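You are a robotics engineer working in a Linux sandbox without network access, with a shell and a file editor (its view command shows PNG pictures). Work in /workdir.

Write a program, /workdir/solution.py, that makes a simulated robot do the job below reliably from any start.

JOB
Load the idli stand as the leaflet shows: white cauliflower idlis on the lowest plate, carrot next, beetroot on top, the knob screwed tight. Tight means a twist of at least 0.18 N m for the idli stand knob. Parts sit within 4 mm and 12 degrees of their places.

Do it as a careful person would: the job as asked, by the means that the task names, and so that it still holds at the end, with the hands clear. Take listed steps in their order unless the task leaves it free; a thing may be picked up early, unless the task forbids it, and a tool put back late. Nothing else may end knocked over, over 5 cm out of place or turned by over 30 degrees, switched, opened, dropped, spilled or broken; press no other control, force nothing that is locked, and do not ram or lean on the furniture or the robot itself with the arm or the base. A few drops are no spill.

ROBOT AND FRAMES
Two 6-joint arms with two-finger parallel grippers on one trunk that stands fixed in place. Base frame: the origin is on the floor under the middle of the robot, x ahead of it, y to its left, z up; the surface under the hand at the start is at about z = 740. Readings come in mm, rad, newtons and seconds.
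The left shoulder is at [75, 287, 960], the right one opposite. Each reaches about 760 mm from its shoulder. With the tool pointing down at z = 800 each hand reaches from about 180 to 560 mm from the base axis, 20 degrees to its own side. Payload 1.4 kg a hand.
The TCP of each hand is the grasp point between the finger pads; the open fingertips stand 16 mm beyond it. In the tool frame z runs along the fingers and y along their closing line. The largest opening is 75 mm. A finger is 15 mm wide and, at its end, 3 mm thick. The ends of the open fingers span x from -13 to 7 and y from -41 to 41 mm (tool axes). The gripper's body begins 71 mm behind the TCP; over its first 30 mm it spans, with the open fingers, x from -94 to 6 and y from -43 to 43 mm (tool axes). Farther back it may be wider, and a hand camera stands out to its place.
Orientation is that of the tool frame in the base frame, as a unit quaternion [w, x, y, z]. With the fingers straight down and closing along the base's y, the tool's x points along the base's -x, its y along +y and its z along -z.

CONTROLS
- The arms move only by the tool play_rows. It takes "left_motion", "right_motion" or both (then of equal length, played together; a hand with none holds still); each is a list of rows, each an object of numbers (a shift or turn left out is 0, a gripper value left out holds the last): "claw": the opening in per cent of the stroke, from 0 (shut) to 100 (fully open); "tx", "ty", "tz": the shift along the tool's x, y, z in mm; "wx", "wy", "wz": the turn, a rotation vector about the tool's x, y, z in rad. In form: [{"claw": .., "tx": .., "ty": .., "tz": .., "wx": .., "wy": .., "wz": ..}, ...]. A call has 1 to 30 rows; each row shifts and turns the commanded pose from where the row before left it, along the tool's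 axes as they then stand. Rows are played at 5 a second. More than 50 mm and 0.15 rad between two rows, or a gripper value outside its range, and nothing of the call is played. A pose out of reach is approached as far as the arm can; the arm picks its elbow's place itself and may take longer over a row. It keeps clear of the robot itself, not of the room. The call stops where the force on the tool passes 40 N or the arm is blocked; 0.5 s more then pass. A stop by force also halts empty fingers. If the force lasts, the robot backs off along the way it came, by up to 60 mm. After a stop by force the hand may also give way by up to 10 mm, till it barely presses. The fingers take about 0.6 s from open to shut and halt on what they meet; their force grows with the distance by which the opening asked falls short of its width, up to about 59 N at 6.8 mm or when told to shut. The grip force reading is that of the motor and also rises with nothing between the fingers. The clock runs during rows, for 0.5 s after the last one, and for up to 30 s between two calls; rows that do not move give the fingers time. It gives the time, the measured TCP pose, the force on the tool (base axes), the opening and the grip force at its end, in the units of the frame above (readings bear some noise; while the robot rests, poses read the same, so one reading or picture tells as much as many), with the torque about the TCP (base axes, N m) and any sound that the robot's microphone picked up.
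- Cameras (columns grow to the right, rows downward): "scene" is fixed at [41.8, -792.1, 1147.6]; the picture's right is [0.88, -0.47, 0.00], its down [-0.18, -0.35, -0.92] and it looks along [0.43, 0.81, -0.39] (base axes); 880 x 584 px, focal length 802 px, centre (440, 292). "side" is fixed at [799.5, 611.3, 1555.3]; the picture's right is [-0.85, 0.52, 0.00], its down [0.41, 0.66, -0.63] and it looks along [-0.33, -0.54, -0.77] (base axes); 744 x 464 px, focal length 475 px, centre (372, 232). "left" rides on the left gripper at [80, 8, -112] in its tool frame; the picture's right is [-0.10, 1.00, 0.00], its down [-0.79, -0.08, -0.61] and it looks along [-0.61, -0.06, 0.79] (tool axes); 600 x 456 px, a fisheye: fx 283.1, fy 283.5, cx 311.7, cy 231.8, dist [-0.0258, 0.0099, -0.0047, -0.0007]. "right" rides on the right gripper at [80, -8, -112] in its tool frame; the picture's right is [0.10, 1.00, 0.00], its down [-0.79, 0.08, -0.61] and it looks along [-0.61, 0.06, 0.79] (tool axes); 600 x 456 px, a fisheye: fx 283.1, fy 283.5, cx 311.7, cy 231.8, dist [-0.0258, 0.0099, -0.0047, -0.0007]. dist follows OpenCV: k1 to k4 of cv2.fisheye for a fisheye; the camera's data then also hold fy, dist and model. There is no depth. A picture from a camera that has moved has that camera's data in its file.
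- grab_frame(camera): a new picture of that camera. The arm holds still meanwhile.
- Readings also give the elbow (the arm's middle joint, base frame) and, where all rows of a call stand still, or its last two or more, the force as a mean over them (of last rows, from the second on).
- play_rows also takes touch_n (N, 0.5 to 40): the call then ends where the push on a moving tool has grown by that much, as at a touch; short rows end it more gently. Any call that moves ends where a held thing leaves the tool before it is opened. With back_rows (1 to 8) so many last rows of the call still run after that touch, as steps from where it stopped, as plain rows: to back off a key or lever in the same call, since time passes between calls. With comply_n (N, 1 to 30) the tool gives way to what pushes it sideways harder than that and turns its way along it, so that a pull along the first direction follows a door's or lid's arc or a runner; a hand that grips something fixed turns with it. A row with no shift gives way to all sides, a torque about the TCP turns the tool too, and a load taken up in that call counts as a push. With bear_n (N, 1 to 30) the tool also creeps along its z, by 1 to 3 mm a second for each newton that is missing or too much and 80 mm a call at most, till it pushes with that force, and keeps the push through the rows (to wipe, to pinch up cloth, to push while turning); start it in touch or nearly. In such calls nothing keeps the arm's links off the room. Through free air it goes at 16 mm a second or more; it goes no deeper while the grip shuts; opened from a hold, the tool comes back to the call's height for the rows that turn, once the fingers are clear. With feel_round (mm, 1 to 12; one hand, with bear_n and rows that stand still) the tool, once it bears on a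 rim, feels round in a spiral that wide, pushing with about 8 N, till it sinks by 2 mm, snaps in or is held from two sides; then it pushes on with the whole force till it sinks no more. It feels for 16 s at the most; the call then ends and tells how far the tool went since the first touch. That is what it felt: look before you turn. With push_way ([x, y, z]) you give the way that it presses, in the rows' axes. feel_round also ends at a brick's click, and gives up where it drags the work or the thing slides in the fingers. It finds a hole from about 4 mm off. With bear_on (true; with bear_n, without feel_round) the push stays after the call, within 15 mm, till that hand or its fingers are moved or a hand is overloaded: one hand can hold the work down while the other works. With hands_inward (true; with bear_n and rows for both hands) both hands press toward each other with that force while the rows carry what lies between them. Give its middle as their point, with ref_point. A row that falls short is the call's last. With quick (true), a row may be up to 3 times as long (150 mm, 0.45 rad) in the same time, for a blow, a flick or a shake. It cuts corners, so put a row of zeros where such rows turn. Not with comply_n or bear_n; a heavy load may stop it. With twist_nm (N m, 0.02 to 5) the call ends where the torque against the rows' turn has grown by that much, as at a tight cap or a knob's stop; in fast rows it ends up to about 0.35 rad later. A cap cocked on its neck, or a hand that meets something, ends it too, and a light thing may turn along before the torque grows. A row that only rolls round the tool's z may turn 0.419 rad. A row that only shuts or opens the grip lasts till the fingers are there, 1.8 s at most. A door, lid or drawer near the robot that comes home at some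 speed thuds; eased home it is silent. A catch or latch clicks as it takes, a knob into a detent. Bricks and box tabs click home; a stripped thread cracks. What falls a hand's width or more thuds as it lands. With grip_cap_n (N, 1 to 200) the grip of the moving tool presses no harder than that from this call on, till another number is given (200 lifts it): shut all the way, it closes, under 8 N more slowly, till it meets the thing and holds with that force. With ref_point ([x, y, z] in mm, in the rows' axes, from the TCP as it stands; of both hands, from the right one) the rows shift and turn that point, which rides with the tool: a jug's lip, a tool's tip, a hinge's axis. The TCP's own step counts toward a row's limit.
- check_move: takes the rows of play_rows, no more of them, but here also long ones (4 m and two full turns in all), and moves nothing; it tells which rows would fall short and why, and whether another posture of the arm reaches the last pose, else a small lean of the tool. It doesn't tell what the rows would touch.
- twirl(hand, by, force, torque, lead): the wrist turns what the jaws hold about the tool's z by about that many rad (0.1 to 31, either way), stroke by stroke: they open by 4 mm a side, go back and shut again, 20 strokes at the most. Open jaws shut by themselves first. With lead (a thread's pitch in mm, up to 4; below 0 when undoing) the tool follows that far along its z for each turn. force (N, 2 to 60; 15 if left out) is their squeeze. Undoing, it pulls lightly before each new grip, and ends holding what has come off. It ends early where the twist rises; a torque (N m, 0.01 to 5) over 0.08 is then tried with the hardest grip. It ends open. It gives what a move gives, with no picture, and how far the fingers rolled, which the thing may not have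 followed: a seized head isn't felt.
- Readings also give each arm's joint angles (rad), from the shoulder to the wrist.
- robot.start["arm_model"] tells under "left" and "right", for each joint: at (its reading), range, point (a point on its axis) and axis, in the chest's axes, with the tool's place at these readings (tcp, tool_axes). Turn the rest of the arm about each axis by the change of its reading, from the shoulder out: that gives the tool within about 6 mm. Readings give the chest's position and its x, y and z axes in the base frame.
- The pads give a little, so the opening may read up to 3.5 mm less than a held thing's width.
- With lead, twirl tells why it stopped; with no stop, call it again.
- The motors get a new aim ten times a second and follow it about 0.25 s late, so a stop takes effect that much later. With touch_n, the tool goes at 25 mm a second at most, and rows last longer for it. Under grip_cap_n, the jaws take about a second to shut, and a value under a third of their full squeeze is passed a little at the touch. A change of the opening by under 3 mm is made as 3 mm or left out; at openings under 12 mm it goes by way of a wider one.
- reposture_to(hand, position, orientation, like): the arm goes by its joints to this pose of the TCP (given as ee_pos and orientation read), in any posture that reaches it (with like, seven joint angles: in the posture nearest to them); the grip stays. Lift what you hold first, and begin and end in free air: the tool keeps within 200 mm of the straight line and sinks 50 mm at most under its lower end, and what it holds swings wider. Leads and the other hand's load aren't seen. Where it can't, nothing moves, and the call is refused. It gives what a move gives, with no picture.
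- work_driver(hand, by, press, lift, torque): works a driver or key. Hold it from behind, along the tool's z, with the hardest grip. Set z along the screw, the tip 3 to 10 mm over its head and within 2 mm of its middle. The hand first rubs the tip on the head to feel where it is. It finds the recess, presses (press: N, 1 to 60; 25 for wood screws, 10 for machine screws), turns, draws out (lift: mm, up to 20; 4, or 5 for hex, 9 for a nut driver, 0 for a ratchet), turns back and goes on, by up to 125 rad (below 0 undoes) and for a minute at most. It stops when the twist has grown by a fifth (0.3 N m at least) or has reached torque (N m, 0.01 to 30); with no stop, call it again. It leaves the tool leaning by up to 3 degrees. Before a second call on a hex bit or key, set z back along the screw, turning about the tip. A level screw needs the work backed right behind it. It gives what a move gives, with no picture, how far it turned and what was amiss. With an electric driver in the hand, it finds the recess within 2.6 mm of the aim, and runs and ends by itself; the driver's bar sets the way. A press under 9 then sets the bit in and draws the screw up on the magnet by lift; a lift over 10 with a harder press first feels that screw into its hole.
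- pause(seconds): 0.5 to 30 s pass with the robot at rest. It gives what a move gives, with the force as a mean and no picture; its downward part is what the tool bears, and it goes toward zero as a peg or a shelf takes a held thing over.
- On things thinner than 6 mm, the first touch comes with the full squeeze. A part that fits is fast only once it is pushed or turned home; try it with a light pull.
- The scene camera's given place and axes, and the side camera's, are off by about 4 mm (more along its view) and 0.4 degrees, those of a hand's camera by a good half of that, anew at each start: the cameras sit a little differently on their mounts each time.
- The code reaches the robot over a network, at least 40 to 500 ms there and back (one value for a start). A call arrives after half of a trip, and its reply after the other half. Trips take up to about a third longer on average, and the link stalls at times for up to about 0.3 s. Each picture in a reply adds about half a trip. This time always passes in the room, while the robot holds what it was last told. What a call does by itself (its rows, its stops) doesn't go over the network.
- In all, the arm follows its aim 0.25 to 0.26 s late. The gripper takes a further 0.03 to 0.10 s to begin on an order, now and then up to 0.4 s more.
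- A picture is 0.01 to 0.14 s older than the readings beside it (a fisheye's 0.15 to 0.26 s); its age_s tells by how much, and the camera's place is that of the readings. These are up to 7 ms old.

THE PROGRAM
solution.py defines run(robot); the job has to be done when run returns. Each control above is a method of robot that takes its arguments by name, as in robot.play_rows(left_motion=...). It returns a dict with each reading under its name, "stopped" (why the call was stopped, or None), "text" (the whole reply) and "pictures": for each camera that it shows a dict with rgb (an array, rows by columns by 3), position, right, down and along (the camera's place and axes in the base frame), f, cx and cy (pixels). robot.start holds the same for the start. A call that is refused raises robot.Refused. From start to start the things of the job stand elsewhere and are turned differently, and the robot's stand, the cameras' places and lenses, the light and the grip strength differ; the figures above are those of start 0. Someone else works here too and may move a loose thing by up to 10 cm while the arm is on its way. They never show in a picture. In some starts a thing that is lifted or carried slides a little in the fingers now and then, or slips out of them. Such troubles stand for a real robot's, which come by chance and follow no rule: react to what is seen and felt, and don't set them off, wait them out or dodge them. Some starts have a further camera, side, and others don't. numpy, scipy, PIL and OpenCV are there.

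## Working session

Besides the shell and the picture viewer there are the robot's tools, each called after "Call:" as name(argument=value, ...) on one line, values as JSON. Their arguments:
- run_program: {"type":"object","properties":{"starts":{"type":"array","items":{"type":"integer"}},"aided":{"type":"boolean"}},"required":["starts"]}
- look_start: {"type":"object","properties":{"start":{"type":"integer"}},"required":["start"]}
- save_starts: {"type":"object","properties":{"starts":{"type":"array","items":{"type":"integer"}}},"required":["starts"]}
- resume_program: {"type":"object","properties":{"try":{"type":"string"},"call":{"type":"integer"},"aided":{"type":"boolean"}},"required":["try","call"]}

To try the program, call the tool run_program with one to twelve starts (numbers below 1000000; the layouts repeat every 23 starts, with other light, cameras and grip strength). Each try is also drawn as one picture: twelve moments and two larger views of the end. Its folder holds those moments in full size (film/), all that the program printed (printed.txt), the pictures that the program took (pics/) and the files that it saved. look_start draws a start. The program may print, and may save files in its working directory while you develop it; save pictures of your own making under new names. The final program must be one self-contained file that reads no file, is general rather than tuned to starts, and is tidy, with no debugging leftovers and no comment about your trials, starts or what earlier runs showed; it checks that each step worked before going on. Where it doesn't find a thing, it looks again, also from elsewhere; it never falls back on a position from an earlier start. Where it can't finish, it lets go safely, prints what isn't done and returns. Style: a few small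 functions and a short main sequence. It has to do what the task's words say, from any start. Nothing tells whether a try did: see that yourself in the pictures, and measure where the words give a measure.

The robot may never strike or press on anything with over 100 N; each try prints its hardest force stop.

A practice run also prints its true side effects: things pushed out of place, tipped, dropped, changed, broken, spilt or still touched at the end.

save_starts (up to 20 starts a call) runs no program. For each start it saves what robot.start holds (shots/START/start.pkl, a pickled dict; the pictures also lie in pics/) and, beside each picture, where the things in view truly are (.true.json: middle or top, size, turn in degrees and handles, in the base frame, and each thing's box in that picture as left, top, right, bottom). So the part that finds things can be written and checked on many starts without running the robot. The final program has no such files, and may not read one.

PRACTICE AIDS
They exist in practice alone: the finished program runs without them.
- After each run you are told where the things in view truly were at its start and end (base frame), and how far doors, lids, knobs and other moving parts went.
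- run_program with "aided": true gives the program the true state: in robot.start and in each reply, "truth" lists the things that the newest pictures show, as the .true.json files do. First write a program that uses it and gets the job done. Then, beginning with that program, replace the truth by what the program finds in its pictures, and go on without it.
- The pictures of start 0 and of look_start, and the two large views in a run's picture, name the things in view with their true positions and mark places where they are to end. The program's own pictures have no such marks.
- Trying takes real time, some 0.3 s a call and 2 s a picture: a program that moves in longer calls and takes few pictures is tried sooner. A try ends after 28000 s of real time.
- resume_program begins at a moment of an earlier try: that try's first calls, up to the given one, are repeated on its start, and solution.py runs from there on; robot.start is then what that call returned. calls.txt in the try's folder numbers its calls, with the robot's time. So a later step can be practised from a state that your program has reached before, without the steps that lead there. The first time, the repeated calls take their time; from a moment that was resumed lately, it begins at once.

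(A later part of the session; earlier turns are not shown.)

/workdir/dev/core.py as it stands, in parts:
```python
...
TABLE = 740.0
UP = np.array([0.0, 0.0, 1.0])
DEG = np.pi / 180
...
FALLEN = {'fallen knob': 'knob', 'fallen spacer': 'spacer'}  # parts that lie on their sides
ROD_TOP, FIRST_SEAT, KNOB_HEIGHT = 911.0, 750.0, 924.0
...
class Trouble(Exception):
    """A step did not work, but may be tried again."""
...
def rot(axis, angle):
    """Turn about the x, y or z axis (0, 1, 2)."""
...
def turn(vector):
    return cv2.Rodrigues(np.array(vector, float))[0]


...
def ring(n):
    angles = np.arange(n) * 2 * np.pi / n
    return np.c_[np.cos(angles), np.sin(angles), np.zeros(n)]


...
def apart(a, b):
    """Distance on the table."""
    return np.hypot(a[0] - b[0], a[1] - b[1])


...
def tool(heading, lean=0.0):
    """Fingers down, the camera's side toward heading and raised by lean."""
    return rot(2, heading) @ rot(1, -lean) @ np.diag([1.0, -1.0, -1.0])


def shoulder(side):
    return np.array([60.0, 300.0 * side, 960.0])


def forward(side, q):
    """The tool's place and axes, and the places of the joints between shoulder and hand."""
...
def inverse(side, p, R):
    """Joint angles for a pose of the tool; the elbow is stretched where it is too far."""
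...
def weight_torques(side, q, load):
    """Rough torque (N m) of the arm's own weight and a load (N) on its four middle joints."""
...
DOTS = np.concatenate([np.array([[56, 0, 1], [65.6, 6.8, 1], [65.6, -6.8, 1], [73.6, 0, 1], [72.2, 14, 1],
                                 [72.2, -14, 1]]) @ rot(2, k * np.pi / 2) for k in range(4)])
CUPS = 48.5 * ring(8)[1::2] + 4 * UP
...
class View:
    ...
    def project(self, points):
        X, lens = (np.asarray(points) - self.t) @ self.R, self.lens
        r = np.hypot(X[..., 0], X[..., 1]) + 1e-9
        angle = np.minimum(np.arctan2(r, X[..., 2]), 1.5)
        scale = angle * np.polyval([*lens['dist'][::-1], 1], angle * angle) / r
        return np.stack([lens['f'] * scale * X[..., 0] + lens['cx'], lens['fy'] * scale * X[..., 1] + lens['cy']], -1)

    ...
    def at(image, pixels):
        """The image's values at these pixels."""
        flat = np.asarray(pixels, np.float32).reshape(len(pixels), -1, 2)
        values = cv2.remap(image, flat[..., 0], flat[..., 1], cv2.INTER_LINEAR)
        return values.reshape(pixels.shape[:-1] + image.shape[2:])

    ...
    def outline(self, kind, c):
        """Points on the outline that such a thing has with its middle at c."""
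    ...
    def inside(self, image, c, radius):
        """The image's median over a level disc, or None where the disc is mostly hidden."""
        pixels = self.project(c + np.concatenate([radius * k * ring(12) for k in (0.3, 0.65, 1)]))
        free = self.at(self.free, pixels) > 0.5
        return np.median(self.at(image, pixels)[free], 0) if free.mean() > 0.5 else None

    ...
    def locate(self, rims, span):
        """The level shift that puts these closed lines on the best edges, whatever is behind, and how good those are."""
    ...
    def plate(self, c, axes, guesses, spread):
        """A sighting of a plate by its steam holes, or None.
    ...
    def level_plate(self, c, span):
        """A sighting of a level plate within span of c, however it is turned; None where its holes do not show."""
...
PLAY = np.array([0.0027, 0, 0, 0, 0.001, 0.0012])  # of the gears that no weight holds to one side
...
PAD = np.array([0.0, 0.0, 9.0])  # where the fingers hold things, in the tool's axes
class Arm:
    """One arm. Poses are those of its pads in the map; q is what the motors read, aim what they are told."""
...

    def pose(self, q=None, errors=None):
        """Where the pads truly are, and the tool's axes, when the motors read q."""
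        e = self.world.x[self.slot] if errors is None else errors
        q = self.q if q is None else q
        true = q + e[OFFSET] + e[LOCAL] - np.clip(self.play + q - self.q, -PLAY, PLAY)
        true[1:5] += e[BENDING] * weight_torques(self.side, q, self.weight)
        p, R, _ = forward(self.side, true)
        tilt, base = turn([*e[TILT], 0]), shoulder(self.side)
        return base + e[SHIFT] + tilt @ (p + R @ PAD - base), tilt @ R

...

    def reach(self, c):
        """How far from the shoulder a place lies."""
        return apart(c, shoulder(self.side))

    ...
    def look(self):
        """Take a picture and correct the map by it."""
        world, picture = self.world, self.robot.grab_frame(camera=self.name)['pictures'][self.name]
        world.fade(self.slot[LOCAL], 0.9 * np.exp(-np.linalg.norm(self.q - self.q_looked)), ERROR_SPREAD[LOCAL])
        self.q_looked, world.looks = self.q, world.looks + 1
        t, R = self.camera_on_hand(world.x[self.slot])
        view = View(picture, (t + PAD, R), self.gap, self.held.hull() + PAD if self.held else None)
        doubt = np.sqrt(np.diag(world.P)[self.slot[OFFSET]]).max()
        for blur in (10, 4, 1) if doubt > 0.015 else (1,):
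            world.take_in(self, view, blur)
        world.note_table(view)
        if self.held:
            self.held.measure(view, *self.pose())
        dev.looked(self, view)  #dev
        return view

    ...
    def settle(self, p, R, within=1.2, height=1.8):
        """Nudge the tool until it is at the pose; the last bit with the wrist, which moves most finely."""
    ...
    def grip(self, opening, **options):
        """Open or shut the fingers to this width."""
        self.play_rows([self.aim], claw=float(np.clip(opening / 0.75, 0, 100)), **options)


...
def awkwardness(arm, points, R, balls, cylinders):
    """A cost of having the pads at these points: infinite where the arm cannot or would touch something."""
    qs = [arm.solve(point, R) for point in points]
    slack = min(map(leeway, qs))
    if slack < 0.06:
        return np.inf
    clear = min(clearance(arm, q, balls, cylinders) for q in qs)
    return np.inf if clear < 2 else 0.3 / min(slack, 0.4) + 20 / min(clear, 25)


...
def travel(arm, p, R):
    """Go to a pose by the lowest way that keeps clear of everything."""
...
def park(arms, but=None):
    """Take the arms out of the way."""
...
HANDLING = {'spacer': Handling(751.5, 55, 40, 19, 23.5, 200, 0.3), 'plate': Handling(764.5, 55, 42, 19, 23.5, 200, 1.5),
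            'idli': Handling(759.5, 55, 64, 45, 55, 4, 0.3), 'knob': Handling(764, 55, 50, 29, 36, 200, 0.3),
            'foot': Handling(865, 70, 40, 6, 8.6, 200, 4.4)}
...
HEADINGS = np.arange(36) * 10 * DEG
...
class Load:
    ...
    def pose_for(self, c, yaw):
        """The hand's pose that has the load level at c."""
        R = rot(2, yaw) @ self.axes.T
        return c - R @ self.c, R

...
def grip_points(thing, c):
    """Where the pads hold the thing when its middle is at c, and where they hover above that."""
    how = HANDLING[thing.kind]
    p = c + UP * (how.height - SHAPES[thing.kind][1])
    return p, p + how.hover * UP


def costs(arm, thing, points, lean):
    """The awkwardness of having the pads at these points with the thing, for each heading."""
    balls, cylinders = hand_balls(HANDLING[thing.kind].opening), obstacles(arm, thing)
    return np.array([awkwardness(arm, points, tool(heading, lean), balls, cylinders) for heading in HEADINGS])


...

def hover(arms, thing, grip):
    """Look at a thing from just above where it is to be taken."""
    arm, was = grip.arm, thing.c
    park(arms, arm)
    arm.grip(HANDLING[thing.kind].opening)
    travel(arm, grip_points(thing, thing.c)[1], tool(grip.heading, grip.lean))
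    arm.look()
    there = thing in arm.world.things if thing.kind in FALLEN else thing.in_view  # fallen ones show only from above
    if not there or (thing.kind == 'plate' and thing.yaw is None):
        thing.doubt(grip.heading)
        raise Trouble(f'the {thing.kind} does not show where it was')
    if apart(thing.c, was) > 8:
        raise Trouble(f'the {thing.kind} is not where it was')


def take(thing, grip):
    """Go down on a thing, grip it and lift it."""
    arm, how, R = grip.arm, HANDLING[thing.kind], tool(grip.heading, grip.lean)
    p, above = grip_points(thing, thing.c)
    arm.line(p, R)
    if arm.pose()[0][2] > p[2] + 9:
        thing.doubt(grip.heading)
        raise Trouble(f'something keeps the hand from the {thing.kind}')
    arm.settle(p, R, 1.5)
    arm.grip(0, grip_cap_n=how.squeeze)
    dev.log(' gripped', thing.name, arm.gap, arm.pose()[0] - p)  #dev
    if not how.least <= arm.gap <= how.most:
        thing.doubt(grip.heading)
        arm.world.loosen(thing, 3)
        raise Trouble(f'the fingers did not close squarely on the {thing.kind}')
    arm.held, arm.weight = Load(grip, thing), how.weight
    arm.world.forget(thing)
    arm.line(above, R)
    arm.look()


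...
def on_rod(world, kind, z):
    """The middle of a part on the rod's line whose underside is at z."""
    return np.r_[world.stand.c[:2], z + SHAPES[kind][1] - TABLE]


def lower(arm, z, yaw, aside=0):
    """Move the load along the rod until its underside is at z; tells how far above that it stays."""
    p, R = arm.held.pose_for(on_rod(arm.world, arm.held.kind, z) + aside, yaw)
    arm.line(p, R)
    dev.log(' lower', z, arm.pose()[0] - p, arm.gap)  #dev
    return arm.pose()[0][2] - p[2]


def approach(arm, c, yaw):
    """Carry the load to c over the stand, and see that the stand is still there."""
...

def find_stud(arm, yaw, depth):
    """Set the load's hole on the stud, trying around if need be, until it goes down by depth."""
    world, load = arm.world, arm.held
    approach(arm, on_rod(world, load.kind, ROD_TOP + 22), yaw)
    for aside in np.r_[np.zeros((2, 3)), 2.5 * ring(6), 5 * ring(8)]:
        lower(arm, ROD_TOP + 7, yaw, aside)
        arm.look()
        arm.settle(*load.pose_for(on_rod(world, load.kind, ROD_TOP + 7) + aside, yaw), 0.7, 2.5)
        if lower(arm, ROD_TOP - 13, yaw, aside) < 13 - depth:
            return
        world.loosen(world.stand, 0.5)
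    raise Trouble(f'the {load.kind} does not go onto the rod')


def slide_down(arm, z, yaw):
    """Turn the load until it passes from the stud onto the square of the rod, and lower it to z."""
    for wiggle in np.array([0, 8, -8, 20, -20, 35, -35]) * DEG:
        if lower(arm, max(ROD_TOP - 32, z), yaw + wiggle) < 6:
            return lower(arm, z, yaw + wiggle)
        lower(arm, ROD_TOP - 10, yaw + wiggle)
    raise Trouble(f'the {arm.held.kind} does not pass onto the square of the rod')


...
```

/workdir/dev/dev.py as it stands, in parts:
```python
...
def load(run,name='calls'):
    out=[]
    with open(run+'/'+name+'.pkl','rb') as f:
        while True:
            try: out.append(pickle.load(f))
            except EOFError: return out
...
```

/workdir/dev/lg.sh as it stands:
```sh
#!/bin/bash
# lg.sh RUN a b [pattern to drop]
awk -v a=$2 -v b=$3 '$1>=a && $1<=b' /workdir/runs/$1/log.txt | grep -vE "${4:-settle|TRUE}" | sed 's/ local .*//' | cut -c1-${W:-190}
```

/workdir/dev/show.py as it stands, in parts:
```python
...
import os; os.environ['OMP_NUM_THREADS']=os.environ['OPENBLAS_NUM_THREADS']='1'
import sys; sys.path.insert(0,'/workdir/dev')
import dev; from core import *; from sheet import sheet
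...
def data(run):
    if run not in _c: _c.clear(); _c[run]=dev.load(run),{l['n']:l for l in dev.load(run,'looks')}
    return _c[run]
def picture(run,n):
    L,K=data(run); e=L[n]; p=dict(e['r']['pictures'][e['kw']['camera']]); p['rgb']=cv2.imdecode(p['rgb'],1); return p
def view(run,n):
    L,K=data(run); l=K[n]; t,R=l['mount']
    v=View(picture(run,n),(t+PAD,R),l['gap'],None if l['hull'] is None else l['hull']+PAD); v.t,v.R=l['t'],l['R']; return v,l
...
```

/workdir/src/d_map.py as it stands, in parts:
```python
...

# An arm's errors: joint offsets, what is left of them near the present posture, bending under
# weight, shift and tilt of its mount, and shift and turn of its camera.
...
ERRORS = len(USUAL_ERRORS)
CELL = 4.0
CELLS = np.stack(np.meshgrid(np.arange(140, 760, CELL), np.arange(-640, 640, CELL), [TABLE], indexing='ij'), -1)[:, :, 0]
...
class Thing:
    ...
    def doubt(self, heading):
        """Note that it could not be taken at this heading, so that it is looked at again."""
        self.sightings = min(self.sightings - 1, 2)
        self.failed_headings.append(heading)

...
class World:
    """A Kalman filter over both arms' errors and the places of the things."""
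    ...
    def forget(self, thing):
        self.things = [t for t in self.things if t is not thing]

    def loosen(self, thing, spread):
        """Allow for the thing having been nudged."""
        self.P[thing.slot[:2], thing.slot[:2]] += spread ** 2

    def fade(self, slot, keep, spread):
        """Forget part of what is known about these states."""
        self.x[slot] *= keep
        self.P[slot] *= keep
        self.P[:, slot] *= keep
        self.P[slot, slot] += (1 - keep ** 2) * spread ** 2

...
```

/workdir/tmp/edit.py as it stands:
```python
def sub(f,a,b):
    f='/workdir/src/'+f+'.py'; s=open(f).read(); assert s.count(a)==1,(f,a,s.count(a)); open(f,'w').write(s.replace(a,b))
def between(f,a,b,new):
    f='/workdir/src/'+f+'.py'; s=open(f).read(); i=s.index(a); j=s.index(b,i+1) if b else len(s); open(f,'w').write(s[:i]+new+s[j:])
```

```bash
cd /workdir && cat > tmp/t_cup4.py <<'E'
import sys,glob; sys.path.insert(0,'/workdir/dev')
from show import *
rows=[]
for run in sys.argv[1:]:
    L,K=data(run); cnt=0
    for n,l in K.items():
        tr=L[n]['r'].get('truth'); tr=tr['things'] if isinstance(tr,dict) else tr
        if not tr or l['stand'] is None or l['stand'][2]<770 or l['t'][2]<1000 or apart(l['t'],l['stand'])>90: continue
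        if l['hull'] is not None and np.ptp(l['hull'][:,0])>60: continue
        P=[t for t in tr if 'plate' in t['name'] and abs(t['centre'][2]-l['stand'][2])<6 and t['tilt']<3]
        if not P or any('plate' in t['name'] and t['centre'][2]>l['stand'][2]+10 for t in tr) or l['stand'][2]>800: continue
        cnt+=1
        if cnt>12: break
        p=P[0]; cups=np.array(p['centre'])+CUPS@rot(2,p['yaw']*DEG).T
        v,_=view(run,n); plate=v.level_plate(l['stand'],3)
        if not plate: continue
        steel=np.median(v.at(v.rgb,v.project(plate.c+(DOTS*0+np.repeat(64*ring(4),6,0)+np.tile(2*ring(6),(4,1)))@plate.axes.T)),0)
        for c in plate.c+CUPS@plate.axes.T:
            full=any('small' in t['name'] and np.linalg.norm(np.array(t['centre'])-c)<20 for t in tr)
            shift,score=v.locate([v.outline('idli',c)],12)
            rgb=v.inside(v.rgb,c+shift+8*UP,15); free=v.at(v.free,v.project(v.outline('idli',c))).mean()
            if rgb is None: continue
            px=v.at(v.grey,v.project(c+shift+8*UP+np.concatenate([r*ring(16) for r in (5,10,15,19)])))
            rows.append((full,free,score,rgb[2]/rgb[0],steel[2]/steel[0],rgb[1]/v.level,px.std()/px.mean(),np.linalg.norm(shift),n,int(run.split('start')[1])))
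import pickle; pickle.dump(np.array(rows),open('tmp/cup4_%s.pkl'%sys.argv[1].split('/')[-1][:3],'wb'))
E
(python3 tmp/t_cup4.py /workdir/runs/017_* /workdir/runs/014_* & python3 tmp/t_cup4.py /workdir/runs/016_* /workdir/runs/013_*; wait); python3 - <<'E'
import pickle,numpy as np
np.set_printoptions(precision=2,suppress=True,linewidth=200)
r=np.r_[pickle.load(open('/workdir/tmp/cup4_017.pkl','rb')),pickle.load(open('/workdir/tmp/cup4_016.pkl','rb'))]
r=r[r[:,1]>0.8]
for f in (0,1):
    s=r[r[:,0]==f]; print(f,len(s))
    for nm,x in (('score',s[:,2]),('b/r',s[:,3]),('rel',s[:,3]/s[:,4]),('grey',s[:,5]),('var',s[:,6]),('shift',s[:,7])): print('  ',nm,np.percentile(x,[0,1,10,50,90,99,100]))
E
```

```text
0 82
   score [0.49 0.51 0.54 0.61 0.65 0.68 0.72]
   b/r [0.8  0.8  0.85 0.9  0.98 1.1  1.11]
   rel [0.96 0.96 0.98 1.   1.02 1.03 1.04]
   grey [0.78 0.79 0.86 1.1  1.29 1.42 1.47]
   var [0.15 0.16 0.18 0.21 0.24 0.26 0.27]
   shift [0.71 0.78 1.4  1.96 3.36 9.07 9.62]
1 288
   score [0.46 0.5  0.61 0.67 0.72 0.77 0.81]
   b/r [0.76 0.76 0.83 0.91 1.   1.02 1.02]
   rel [0.9  0.91 0.93 0.99 1.05 1.1  1.13]
   grey [1.2  1.21 1.28 1.38 1.51 1.6  1.65]
   var [0.   0.   0.01 0.04 0.05 0.07 0.08]
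   shift [0.   0.06 0.21 0.6  1.87 4.94 5.84]
```

```bash
cd /workdir && cat tmp/relook.py; echo ------; cat dev/fake.py; echo -----; cat dev/build.py tmp/edit.py; W=200 dev/lg.sh 017_start18 0 9999 | grep -B60 -A3 "does not go onto" | grep -vE "travel" | head -90
```

```text
import os; os.environ['OMP_NUM_THREADS']=os.environ['OPENBLAS_NUM_THREADS']='1'
import sys; sys.path.insert(0,'/workdir/dev')
import dev,io,contextlib
run=os.path.abspath(sys.argv[1]); src=open(run+'/solution.py').read().replace('robot = dev.Tape(robot)','pass')
src=src.replace('        return found\n\n    def locate','        self.raw=found\n        for s in found: s.t,s.R=self.t,self.R\n        return found\n\n    def locate')
ns={}; exec(src,ns)
rb=dev.Tape(None,run,int(sys.argv[2]) if len(sys.argv)>2 else 10**9,write=False); dev.G=open(run+'/looks.pkl','wb'); dev.F=open('/dev/null','w'); dev.keep=lambda a:None
try:
    with contextlib.redirect_stdout(io.StringIO()): ns['run'](rb)
except BaseException as e: print(run,rb.n,len(rb.old),repr(e))
------
"""fake.py [-v] RUN...: plans the whole job on a saved map with a kinematic robot."""
import os; os.environ['OMP_NUM_THREADS']=os.environ['OPENBLAS_NUM_THREADS']='1'
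import sys,pickle,time; sys.path.insert(0,'/workdir/dev')
import dev,core; from core import *
class Dummy:
    level_plate=lambda *a:None; locate=lambda *a:(np.zeros(3),1); colour=lambda *a:None; outline=lambda *a:None
class Fake:
    class Refused(Exception): pass
    def __init__(s,start):
        s.start=start; s.r={k:v for k,v in start.items() if k!='pictures'}; s.r['stopped']=None; s.cmd={}; s.n=0; s.rows=0; s.turns=0; s.worst=[]
    def put(s,name,p,R):
        arm=s.arms[name]; s.cmd[name]=p,R; q=np.delete(s.r[name+'_joint angles'],2); t=np.clip(inverse(arm.side,p,R),LOW,HIGH); t=t-arm.sag(t)*(arm.weight>0)
        q=t+np.clip(q-t,-FRICTION,FRICTION) if arm.weight>=0 else np.clip(t-arm.sag(t),LOW,HIGH); s.r[name+'_joint angles']=np.insert(q,2,0); return q
    def reposture_to(s,hand,position,orientation):
        s.n+=1; s.put(hand,np.array(position),Rotation.from_quat(np.roll(orientation,-1)).as_matrix()); return s.r
    def play_rows(s,**kw):
        s.n+=1; name='left' if 'left_motion' in kw else 'right'; arm=s.arms[name]; W=arm.world
        for row in kw[name+'_motion']:
            p,R=s.cmd[name]; t=np.array([row[k] for k in('tx','ty','tz')]); w=np.array([row[k] for k in('wx','wy','wz')]); s.rows+=1
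            assert np.linalg.norm(t)<50 and np.linalg.norm(w)<.15,(t,w)
            s.put(name,p+R@t,R@turn(w))
            if 'claw' in row:
                g=row['claw']*.75
                if g==0:
                    kind='knob' if W.todo[0]=='tightening' else min(W.things,key=lambda t:apart(t.c,arm.pose()[0])).kind
                    g=dict(knob=32,foot=8,idli=49,spacer=21,plate=21)[kind]; s.turns+=W.todo[0]=='tightening'
                s.r[name+'_finger_gap']=g
        s.r[name+'_wrist_torque']=[0,0,.5 if s.turns>2 else .05]
        return s.r
def play(run,verbose=False,seed=0):
    M=pickle.load(open(run+'/map.pkl','rb')); e=pickle.load(open(run+'/calls.pkl','rb')); rng=np.random.default_rng(seed)
    robot=Fake(e['r']); dev.RB=robot; robot.t=0; L=[]
    dev.log=lambda *a:(L.append(a),verbose and a[0].strip() not in('settle','lower','wind','gripped','in cup') and print(robot.n,*map(dev.fmt,a)))
    W=World(); arms=[Arm(robot,n,W) for n in('left','right')]; robot.arms={a.name:a for a in arms}
    W.x[:54]=M['x'][:54]; W.bare=M['bare']
    for name,c,k in M['things']:
        t=W.add(name,c); t.sightings=k
        if k>1 and t.kind!='idli': W.bare[distances(c)<SHAPES[t.kind][0]+8]=2
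        if k>2: W.extent=np.maximum(W.extent,OUTWARD@t.c+SHAPES[t.kind][0]+[25,90,90])
    def look(arm):
        W.looks+=1
        for t in W.things:
            t.last_seen=W.looks; t.sightings+=(t.sightings==1 and apart(t.c,arm.pose()[0])<30) or t.sightings==0
            if t.kind=='plate' and t.yaw is None and apart(t.c,arm.pose()[0])<50: t.yaw=rng.uniform(0,7)
        return Dummy()
    Arm.look=look
    if not hasattr(core,'lower0'): core.lower0=core.lower
    core.lower=lambda arm,z,*a:core.lower0(arm,z,*a)-12*(z==ROD_TOP+6)
    if not hasattr(core,'shift0'): core.shift0=core.shift
    core.shift=lambda arms,t:(L.append(('shift',t.name)),core.shift0(arms,t))[1]
    for a in arms: a.jump(a.solve(PARKED*[1,a.side,1],tool(np.pi,-.15)))
    t0=time.time(); end='ok'
    if W.missing(): print('missing',dict(W.missing())); W.todo=[n for n in W.todo]; 
    try:
        def search(arms):
            arms[0].look()
            if W.todo[0] in W.missing() and not W.loose(W.todo[0]): raise Stuck('not in map')
        core.search=search; work(arms)
        park(arms)
    except (Stuck,Trouble) as x: end=f'FAIL {x} {len(W.todo)}'
    tr=[a for a in L if a[0]=='  travel']; gr=[a for a in L if a[0]==' grip']
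    print(run.split('/')[-1],end,'site',W.site[:2],[int(apart(W.site,shoulder(a.side))) for a in arms],'calls',robot.n,'rows',robot.rows,'cpu',int(time.time()-t0),'shifts',[a[1] for a in L if a[0]=='shift'],
          'tight ways',sum(a[4]==8 for a in tr),'worst grips',[(a[1],round(float(a[4]),1)) for a in sorted([a for a in gr if a[3]],key=lambda a:-a[4])[:3]],'none',sum(not a[3] for a in gr),flush=True)
    return W,L
if __name__=='__main__':
    for r in sys.argv[1:]:
        if r!='-v': play('/workdir/runs/'+r,'-v' in sys.argv)
-----
import glob,re,sys
def build(): return ''.join(open(f).read() for f in sorted(glob.glob('/workdir/src/[a-z]_*.py')))
if __name__=='__main__':
    s=build(); d=s.replace('import cv2\n','import cv2\nimport dev\n',1); open('/workdir/dev/core.py','w').write(d)
    if sys.argv[1:2]==['dev']:
        if len(sys.argv)>2: d=d.replace('dev.Tape(robot)',f'dev.Tape(robot,"/workdir/runs/{sys.argv[2]}",{sys.argv[3]})')
        open('/workdir/solution.py','w').write("import os,sys; os.environ['OMP_NUM_THREADS']=os.environ['OPENBLAS_NUM_THREADS']='1'; sys.path.insert(0,'/workdir/dev')\n"+d)
    if sys.argv[1:2]==['final']:
        open('/workdir/solution.py','w').write(''.join(l for l in s.splitlines(True) if not l.rstrip().endswith('#dev')))
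def sub(f,a,b):
    f='/workdir/src/'+f+'.py'; s=open(f).read(); assert s.count(a)==1,(f,a,s.count(a)); open(f,'w').write(s.replace(a,b))
def between(f,a,b,new):
    f='/workdir/src/'+f+'.py'; s=open(f).read(); i=s.index(a); j=s.index(b,i+1) if b else len(s); open(f,'w').write(s[:i]+new+s[j:])
 489   look 126 right [298.4 -91.9 819.7]  1
 491  set down knob [-0.8 -1.3 -1.1] [-0.5  0.5 -0.4]
 495   look 127 right [300.7 -92.8 814.2] k 2
 495  grip knob [298.5 -95.5 764.9] [left [40.  0. 40.  0.] 0] 3.57
 500   look 128 left [296.6 -97.6 820.5] k 2
 502  gripped knob 31.80 [-0.1  0.   1.1]
 504   look 129 left [299.4 -92.7 816.1]  1
 507   look 130 left [317.7  80.8 956.5] p 1
 508  lower 918.00 [-0.4  0.5  0.3] 30.90
 509   look 131 left [318.4  78.7 943.9] p 1
 510  lower 898.00 [ 0.1 -1.7  9.9] 30.90
 511  lower 918.00 [ 0.1 -0.8 -2. ] 30.90
 512   look 132 left [318.7  77.3 940.9] p 1
 516  lower 898.00 [ 0.  -2.   9.1] 30.90
 517  lower 918.00 [-0.9 -1.1 -3.1] 30.90
 518   look 133 left [320.1  77.9 940.1] p 1
 521  lower 898.00 [-0.2 -0.2 15.9] 30.90
 522  lower 918.00 [-2.1  0.3 -1. ] 30.90
 523   look 134 left [317.6  81.6 942.1] p 1
 525  lower 898.00 [-0.  -0.4 15.6] 30.90
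 526  lower 918.00 [-1.7 -0.5  2.2] 30.90
 527   look 135 left [315.7  80.7 945.3] p 1
 532  lower 898.00 [-0.8 -0.5 16.1] 30.60
 533  lower 918.00 [-0.   0.4 -0. ] 30.60
 534   look 136 left [315.7  79.2 943.1] p 1
 535  lower 898.00 [ 1.6 -1.2  9.3] 30.60
 536  lower 918.00 [ 1.1  0.5 -3.7] 30.60
 537   look 137 left [318.4  76.9 939.4] p 1
 542  lower 898.00 [ 0.9 -0.2  9.5] 30.60
 543  lower 918.00 [ 0.2  0.  -0.8] 30.60
 544   look 138 left [320.   76.8 942.2] p 1
 545  lower 898.00 [ 1.1 -1.1 15.9] 30.60
 546  lower 918.00 [-1.2  1.1 -1.7] 30.60
 547   look 139 left [322.3  80.2 941.5] p 1
 550  lower 898.00 [-0.4 -0.6 16.1] 30.60
 551  lower 918.00 [-1.   0.7 -0.2] 30.60
 552   look 140 left [321.2  83.9 942.8] p 1
 555  lower 898.00 [ 0.7 -0.  16.2] 30.60
 556  lower 918.00 [ 0.5 -0.2 -2.2] 30.60
 557   look 141 left [319.6  83.8 940.8] p 1
 559  lower 898.00 [-0.4 -0.  16. ] 30.60
 560  lower 918.00 [0.4 0.9 0.2] 30.60
 561   look 142 left [315.6  83.5 943.4] p 1
 563  lower 898.00 [ 1.   0.2 15.7] 30.60
 564  lower 918.00 [-0.4  0.9  1.1] 30.60
 565   look 143 left [313.4  79.6 944.2] p 1
 568  lower 898.00 [ 0.9 -0.7 15.7] 30.60
 569  lower 918.00 [ 0.2  0.4 -0.7] 30.60
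 570   look 144 left [315.6  75.6 942.6] p 1
 571  lower 898.00 [ 1.7 -1.5 16.1] 30.60
 572  lower 918.00 [-0.9 -0.  -0.8] 30.60
 573   look 145 left [317.7  74.5 942.3] p 1
 577  lower 898.00 [ 1.2 -1.6 16.3] 30.60
 578  lower 918.00 [-0.5  0.2 -0.5] 30.60
 579   look 146 left [322.   75.8 942.5] p 1
 580  lower 898.00 [ 0.3 -1.1 15.7] 30.60
 580 TROUBLE knob the knob does not go onto the rod
 583   look 147 left [299.4 -95.5 822.2]  1
 585  set down knob [-2.4  1.8  2.5] [ 0.1  0.3 -0.1]
```

```bash
cd /workdir && for r in runs/01[3467]_*; do awk -v r=$(basename $r) '/gripped knob/{k=1;s=""} /gripped (spacer|plate|white|carrot|beet|foot)/{k=0} k&&/lower (898|917)/{gsub(/[\[\]]/," "); s=s" "($3>900?"p":"")$6} /DONE 1 left/{print r,s}' $r/log.txt; done | column -c 200; cat runs/01[67]_*/log.txt | awk '/gripped/{k=$3} /lower 898/&&k!="knob"{gsub(/[\[\]]/," "); print k,int($6+100.5)-100}' | sort | uniq -c | sort -k2,2 -k3,3n | column -c 200
```

```text
bash: column: command not found
bash: column: command not found
```

```bash
cd /workdir && for r in runs/01[3467]_*; do awk -v r=$(basename $r) '/gripped knob/{k=1;s=""} /gripped (spacer|plate|white|carrot|beet|foot)/{k=0} k&&/lower (898|917)/{gsub(/[\[\]]/," "); s=s" "($3>900?"p":"")$6} /DONE 1 left/{printf "%s:%s | ",substr(r,10),s}' $r/log.txt; done; echo; cat runs/01[67]_*/log.txt | awk '/gripped/{k=$3} /lower 898/&&k!="knob"{gsub(/[\[\]]/," "); print k,int($6+100.5)-100}' | sort | uniq -c | sort -k2,2 -k3,3n | awk '{printf "%s %s:%s, ",$2,$3,$1}'
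```

```text
0: | 10: | 3: | 5: | 8: | 9: | 12: 6.4 p-10.8 | 13: 5.1 p-12.6 | 14: 5.9 p-12.3 | 15: 5.5 p-11.4 | 17: 6. p-10. | 19: 5.9 p-11.1 | 20: 5.7 p-11.4 | 21: 5.4 p-11.9 | 22: 6.7 p-11.8 | 28: 6.1 p-12.3 | 30: 5.1 p-12.4 | 34: 6.2 p-11.8 | 38: 5.4 p-11.8 | 4: 5.4 p-13. | 40: 4.6 p-12.5 | 43: 5. p-13.1 | 900: 12.8 6.3 p-12.6 | 907: 7. p-10.6 | 916: 5.8 p-11.5 | 16: 12. 5.1 p-11.8 | 18: 5.9 p-12. | 46: 5.4 p-12.8 | 49: 5.3 p-12.8 | 52: 5.9 p-11.9 | 54: 6. p-11.9 | 55: 4.9 p-12.1 | 58: 6.4 p-11.7 | 59: 5.9 p-12. | 
plate -3:1, plate -2:5, plate -1:16, plate 0:14, plate 1:17, plate 2:14, plate 3:6, plate 4:1, spacer -4:1, spacer -2:9, spacer -1:25, spacer 0:21, spacer 1:15, spacer 2:12, spacer 3:2, spacer 4:2, 
```

```bash
cd /workdir && cat > tmp/e2.py <<'E'
import sys; sys.path.insert(0,'/workdir/tmp')
from edit import *
# --- stretched arm
between('d_map',"# An arm's errors","CELL = 4.0",'''# An arm's errors: joint offsets, what is left of them near the present posture, bending under weight,
# shift and tilt of its mount, shift and turn of its camera, and the way in which it strays when stretched.
OFFSET, LOCAL, BENDING, SHIFT, TILT, CAMERA_SHIFT, CAMERA_TURN, STRAY = map(
    slice, (0, 6, 12, 16, 19, 21, 24, 27), (6, 12, 16, 19, 21, 24, 27, 30))
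PASSING = np.r_[LOCAL, STRAY]  # these hold only near the posture in which they were measured
USUAL_ERRORS = np.r_[0, 0.008, np.zeros(10), 0.0008, 0.0005, 0.008, 0.012, 0, 0, -3, 0, -0.018, 0, 0, -2, np.zeros(6)]
ERROR_SPREAD = np.r_[0.008, 0.01, 0.01, 0.055, 0.04, 0.055, 0.002, 0.0015, 0.0015, 0.004, 0.004, 0.005,
                     0.0006, 0.0012, 0.004, 0.01, 14, 7, 5, 0.005, 0.008, 2.5, 2.5, 3, 0.004, 0.004, 0.002,
                     0.6, 0.6, 0.15]
ERRORS = len(USUAL_ERRORS)
''')
sub('a_head',"UP = np.array([0.0, 0.0, 1.0])","AHEAD, UP = np.eye(3)[[0, 2]]")
between('e_arm',"    def pose(self","    def reach(self",'''    def overreach(self, q):
        """By how much a nearly stretched arm falls short, as far as the shift of its mount points outward."""
        outward = self.world.x[self.slot[SHIFT]][:2] @ [np.cos(q[0]), -self.side * np.sin(q[0])]
        return max(outward - 30 * max(q[2] - 0.45, 0), 0)

    def pose(self, q=None, errors=None):
        """Where the pads truly are, and the tool's axes, when the motors read q."""
        e = self.world.x[self.slot] if errors is None else errors
        q = self.q if q is None else q
        true = q + e[OFFSET] + e[LOCAL] - np.clip(self.play + q - self.q, -PLAY, PLAY)
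        true[1:5] += e[BENDING] * weight_torques(self.side, q, self.weight)
        p, R, _ = forward(self.side, true)
        tilt, base = turn([*e[TILT], 0]), shoulder(self.side)
        return base + e[SHIFT] + self.overreach(q) * (e[STRAY] - AHEAD) + tilt @ (p + R @ PAD - base), tilt @ R

    def solve(self, p, R):
        """What the motors have to read for this pose."""
        e, base, overreach = self.world.x[self.slot], shoulder(self.side), 0
        tilt = turn([*e[TILT], 0])
        for _ in range(8):
            way = p - R @ PAD - base - e[SHIFT] - overreach * (e[STRAY] - AHEAD)
            q = inverse(self.side, base + way @ tilt, tilt.T @ R) - e[OFFSET] - e[LOCAL]
            q[1:5] -= e[BENDING] * weight_torques(self.side, q, self.weight)
            overreach, before = self.overreach(q), overreach
            if abs(overreach - before) < 0.1:
                break
        return q + np.clip(self.play + 5 * (q - self.q + self.play), -PLAY, PLAY)

''')
sub('e_arm',"world.fade(self.slot[LOCAL], 0.9 * np.exp(-np.linalg.norm(self.q - self.q_looked)), ERROR_SPREAD[LOCAL])","world.fade(self.slot[PASSING], 0.9 * np.exp(-np.linalg.norm(self.q - self.q_looked)), ERROR_SPREAD[PASSING])")
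sub('f_plan',"return np.inf if clear < 2 else 0.3 / min(slack, 0.4) + 20 / min(clear, 25)","return np.inf if clear < 2 else 0.3 / min(slack, 0.4) + 20 / min(clear, 25) + 0.3 * max(map(arm.overreach, qs))")
# --- hover again where a thing lies a little elsewhere
between('g_hold',"def hover(","def take(",'''def hover(arms, thing, grip):
    """Look at a thing from just above where it is to be taken, and follow it if it lies a little elsewhere."""
    arm = grip.arm
    park(arms, arm)
    arm.grip(HANDLING[thing.kind].opening)
    for _ in range(3):
        was = thing.c
        travel(arm, grip_points(thing, was)[1], tool(grip.heading, grip.lean))
        arm.look()
        there = thing in arm.world.things if thing.kind in FALLEN else thing.in_view  # these show only from above
        if not there or (thing.kind == 'plate' and thing.yaw is None):
            thing.doubt(grip.heading)
            raise Trouble(f'the {thing.kind} does not show where it was')
        if apart(thing.c, was) < 8:
            return
        if np.isinf(costs(arm, thing, grip_points(thing, thing.c), grip.lean, [grip.heading])[0]):
            break
    raise Trouble(f'the {thing.kind} is not where it was')


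''')
sub('g_hold',"def costs(arm, thing, points, lean):","def costs(arm, thing, points, lean, headings=HEADINGS):")
sub('g_hold',"balls, cylinders) for heading in HEADINGS])","balls, cylinders) for heading in headings])")
# --- the stud's height is also judged by where the load has rested
between('h_job',"def find_stud(","def slide_down(",'''def find_stud(arm, yaw, depth):
    """Set the load's hole on the stud, trying around if need be, until it goes deeper by depth than beside it."""
    world, load, rests = arm.world, arm.held, [13]
    approach(arm, on_rod(world, load.kind, ROD_TOP + 22), yaw)
    for aside in np.r_[np.zeros((2, 3)), 2.5 * ring(6), np.zeros((1, 3)), 5 * ring(8)]:
        lower(arm, ROD_TOP + 7, yaw, aside)
        arm.look()
        arm.settle(*load.pose_for(on_rod(world, load.kind, ROD_TOP + 7) + aside, yaw), 0.7, 2.5)
        rests.append(lower(arm, ROD_TOP - 13, yaw, aside))
        if rests[-1] < max(np.median(rests[:-1]), 13) - depth:
            return
        world.loosen(world.stand, 0.5)
    raise Trouble(f'the {load.kind} does not go onto the rod')


''')
E
python3 tmp/e2.py && python3 dev/build.py && cat > tmp/reekf.py <<'E'
"""Feeds a run's pictures through the present filter."""
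import os; os.environ['OMP_NUM_THREADS']=os.environ['OPENBLAS_NUM_THREADS']='1'
import sys; sys.path.insert(0,'/workdir/dev')
from show import *
run='/workdir/runs/'+sys.argv[1]; L,K=data(run); upto=int(sys.argv[2])
class R: start=L[0]['r']
W=World(); arms={s:Arm(R,s,W) for s in('left','right')}
class N: n=0
dev.RB=N; out=[]; dev.log=lambda *a:a[0].strip() in('nudged','doubt arm') and print(N.n,*map(dev.fmt,a)); dev.looked=lambda *a:None
last=None
for n,l in K.items():
    if n>upto: break
    a=arms[l['arm']]; N.n=n; a.q,a.play,a.weight,a.gap=l['q'],l['play'],l['weight'],l['gap']
    if last is not None:   # things that were taken or put
        for t in list(W.things):
            if t.sightings>1 and not any(x[0]==t.name and apart(x[2],t.c)<40 for x in l['things']): W.forget(t)
    last=l
    R.grab_frame=staticmethod(lambda camera:{'pictures':{camera:picture(run,n)}})
    before=a.pose()[0]; a.look(); e=W.x[a.slot]
    if a.overreach(a.q)>0: print(n,l['arm'],'q2 %.2f over %.1f'%(a.q[2],a.overreach(a.q)),'jump',a.pose()[0]-before,'stray',e[STRAY]*10,'local',e[LOCAL]*1e3)
E
(python3 tmp/reekf.py 017_start47 560 > tmp/o1.txt & python3 tmp/reekf.py 016_start907 560 > tmp/o2.txt; wait); cat tmp/o1.txt; echo; cat tmp/o2.txt; echo old; grep -E "nudged|doubt" runs/016_start907/log.txt | awk '$1<560'
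```

```text
220 left q2 0.96 over 6.1 jump [-5.1 -9.9  1. ] stray [ -7.7 -14.3   0.4] local [ 1.3  0.1  0.2  2.  -2.  -0.1]
224 left q2 0.81 over 10.4 jump [ 4.3  5.3 -1.2] stray [-2.9 -8.2 -0.4] local [  3.3   0.3   0.3   1.7  -1.3 -14.5]
228 left q2 0.96 over 6.5 jump [-1.7 -6.5  0.7] stray [-2.4 -9.8  0.4] local [  2.4  -0.    0.    1.    0.  -11. ]
236 left q2 0.81 over 10.4 jump [-3.7 -7.2  1.1] stray [-2.5 -5.7  0.7] local [  2.1  -0.1  -0.1   0.3  -3.  -10.5]
241 left q2 0.94 over 6.9 jump [-4.3 -9.6  1.3] stray [ -6.7 -14.1   0.5] local [ 1.2 -0.1  0.2  1.7 -2.1  0.3]
245 left q2 0.79 over 11.4 jump [ 4.7  6.9 -1.7] stray [-1.9 -7.4 -0.6] local [  2.9   0.3   0.3   1.5  -1.  -12.1]
249 left q2 0.97 over 6.4 jump [-3.1 -6.5  0.1] stray [-3.7 -9.5  0.1] local [ 1.9 -0.   0.   1.   0.3 -9.2]
257 left q2 0.84 over 9.7 jump [-3.7 -6.9  0.7] stray [-2.9 -6.2  0.6] local [  2.   -0.2  -0.1   0.3  -1.  -10.2]
262 left q2 0.94 over 7.3 jump [-3.7 -8.3  0.7] stray [ -5.3 -12.    0.6] local [ 1.  -0.2 -0.   1.3 -1.7  0.6]
266 left q2 0.91 over 8.2 jump [ 3.2  1.9 -0.4] stray [-1.6 -9.6  0.2] local [ 1.  -0.1 -0.   0.4 -1.9 -1. ]
362 left q2 0.70 over 13.5 jump [-14.  -14.3   1.4] stray [-6.6 -9.   1.1] local [  5.3   0.7   0.9   7.9   0.1 -22.8]
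367 left q2 0.68 over 14.5 jump [ 1.7  2.  -0.8] stray [-5.8 -7.6  0.5] local [  4.7   0.7   0.8   6.4   0.1 -20.6]
505 left q2 0.96 over 6.7 jump [ -9.5 -10.9  -0.6] stray [-11.8 -13.9  -0.1] local [ 1.6  0.2  0.2  1.2 -2.5  1.6]
509 left q2 0.81 over 11.3 jump [ 7.1  7.5 -0.8] stray [-5.7 -7.7 -0.7] local [ 1.1  0.4  0.3  1.  -1.5  1. ]
511 left q2 0.82 over 10.5 jump [4.1 3.2 0.6] stray [-2.2 -4.8 -0.3] local [ 0.6  0.1  0.1  0.2 -0.9  0.4]
517 left q2 0.95 over 7.6 jump [-3.2 -8.3  0.3] stray [ -3.9 -10.4   0.2] local [ 0.7 -0.1 -0.   0.5 -2.1 -1.3]
522 left q2 0.81 over 10.8 jump [-6.4 -9.6 -0.1] stray [ -6.9 -11.5  -0. ] local [ 0.6  0.1  0.1  0.1 -1.3  1.3]
526 left q2 0.59 over 17.5 jump [ 5.8  5.9 -0.2] stray [-3.6 -8.2 -0.2] local [ 0.4  0.1  0.1  0.1 -0.9  0.9]
528 left q2 0.81 over 11.1 jump [ 1.   3.2 -0.7] stray [-3.  -4.8 -0.9] local [ 1.6  0.2  0.  -1.2 -1.9 -7.6]
534 left q2 0.96 over 7.2 jump [-3.1 -7.9  0.3] stray [ -4.1 -10.4   0.1] local [ 0.8 -0.1 -0.   0.5 -1.9 -1.9]
539 left q2 0.82 over 10.7 jump [-5.4 -9.  -0.1] stray [ -6.5 -11.5  -0.1] local [ 1.   0.1  0.1  0.4 -1.9  0.6]
543 left q2 0.62 over 16.7 jump [ 4.5  5.2 -0. ] stray [-3.8 -8.5 -0.1] local [ 0.7  0.1  0.1  0.3 -1.4  0.4]
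545 left q2 0.55 over 18.9 jump [1.  1.2 0.1] stray [-3.4 -8.  -0.1] local [ 0.4  0.   0.   0.1 -1.   0.1]
551 left q2 0.96 over 7.2 jump [-3.9 -8.1  0.2] stray [ -4.7 -10.6   0.2] local [ 0.7 -0.1 -0.   0.6 -1.9 -1.5]
556 left q2 0.84 over 10.0 jump [-5.7 -8.7  0.2] stray [ -7.1 -11.4  -0.1] local [ 0.8  0.3  0.2  0.5 -1.9  1.2]
560 left q2 0.67 over 15.1 jump [ 4.4  5.1 -0. ] stray [-4.3 -8.2 -0.1] local [ 0.5  0.2  0.1  0.4 -1.3  0.8]

110 right q2 0.73 over 1.0 jump [-4.4  0.6 -1. ] stray [-18.8   1.1  -0.6] local [ 1.8  0.5  1.   6.2 -2.9  1.2]
120 right q2 0.84 over 0.1 jump [-5.2  1.7  0.1] stray [-7.9  1.8 -0. ] local [ 1.   0.5  2.  15.4 -1.2  0.5]
220 right q2 0.68 over 2.8 jump [-8.2  2.2 -0.7] stray [-22.1   2.3  -1. ] local [-0.3  0.7  0.8  0.5 -3.   3.8]
234 right q2 0.85 over 1.7 jump [-7.   2.5 -1.2] stray [-19.6   6.1  -0.5] local [ 1.1  1.1  2.  11.6 -0.3 -2.6]
248    nudged foot [-1.5  8.4 -4. ]
330    nudged spacer [ 9.1 -2.1 -1.2]
495    nudged carrot [17.6 -1.8  3. ]
old
 221    nudged plate [10.2 -3.2 -0. ]
 331    nudged spacer [ 8.4 -2.7 -1.2]
 395    nudged plate [2.3 0.3 0.2]
 496    nudged carrot [17.5 -1.9  2.9]
```

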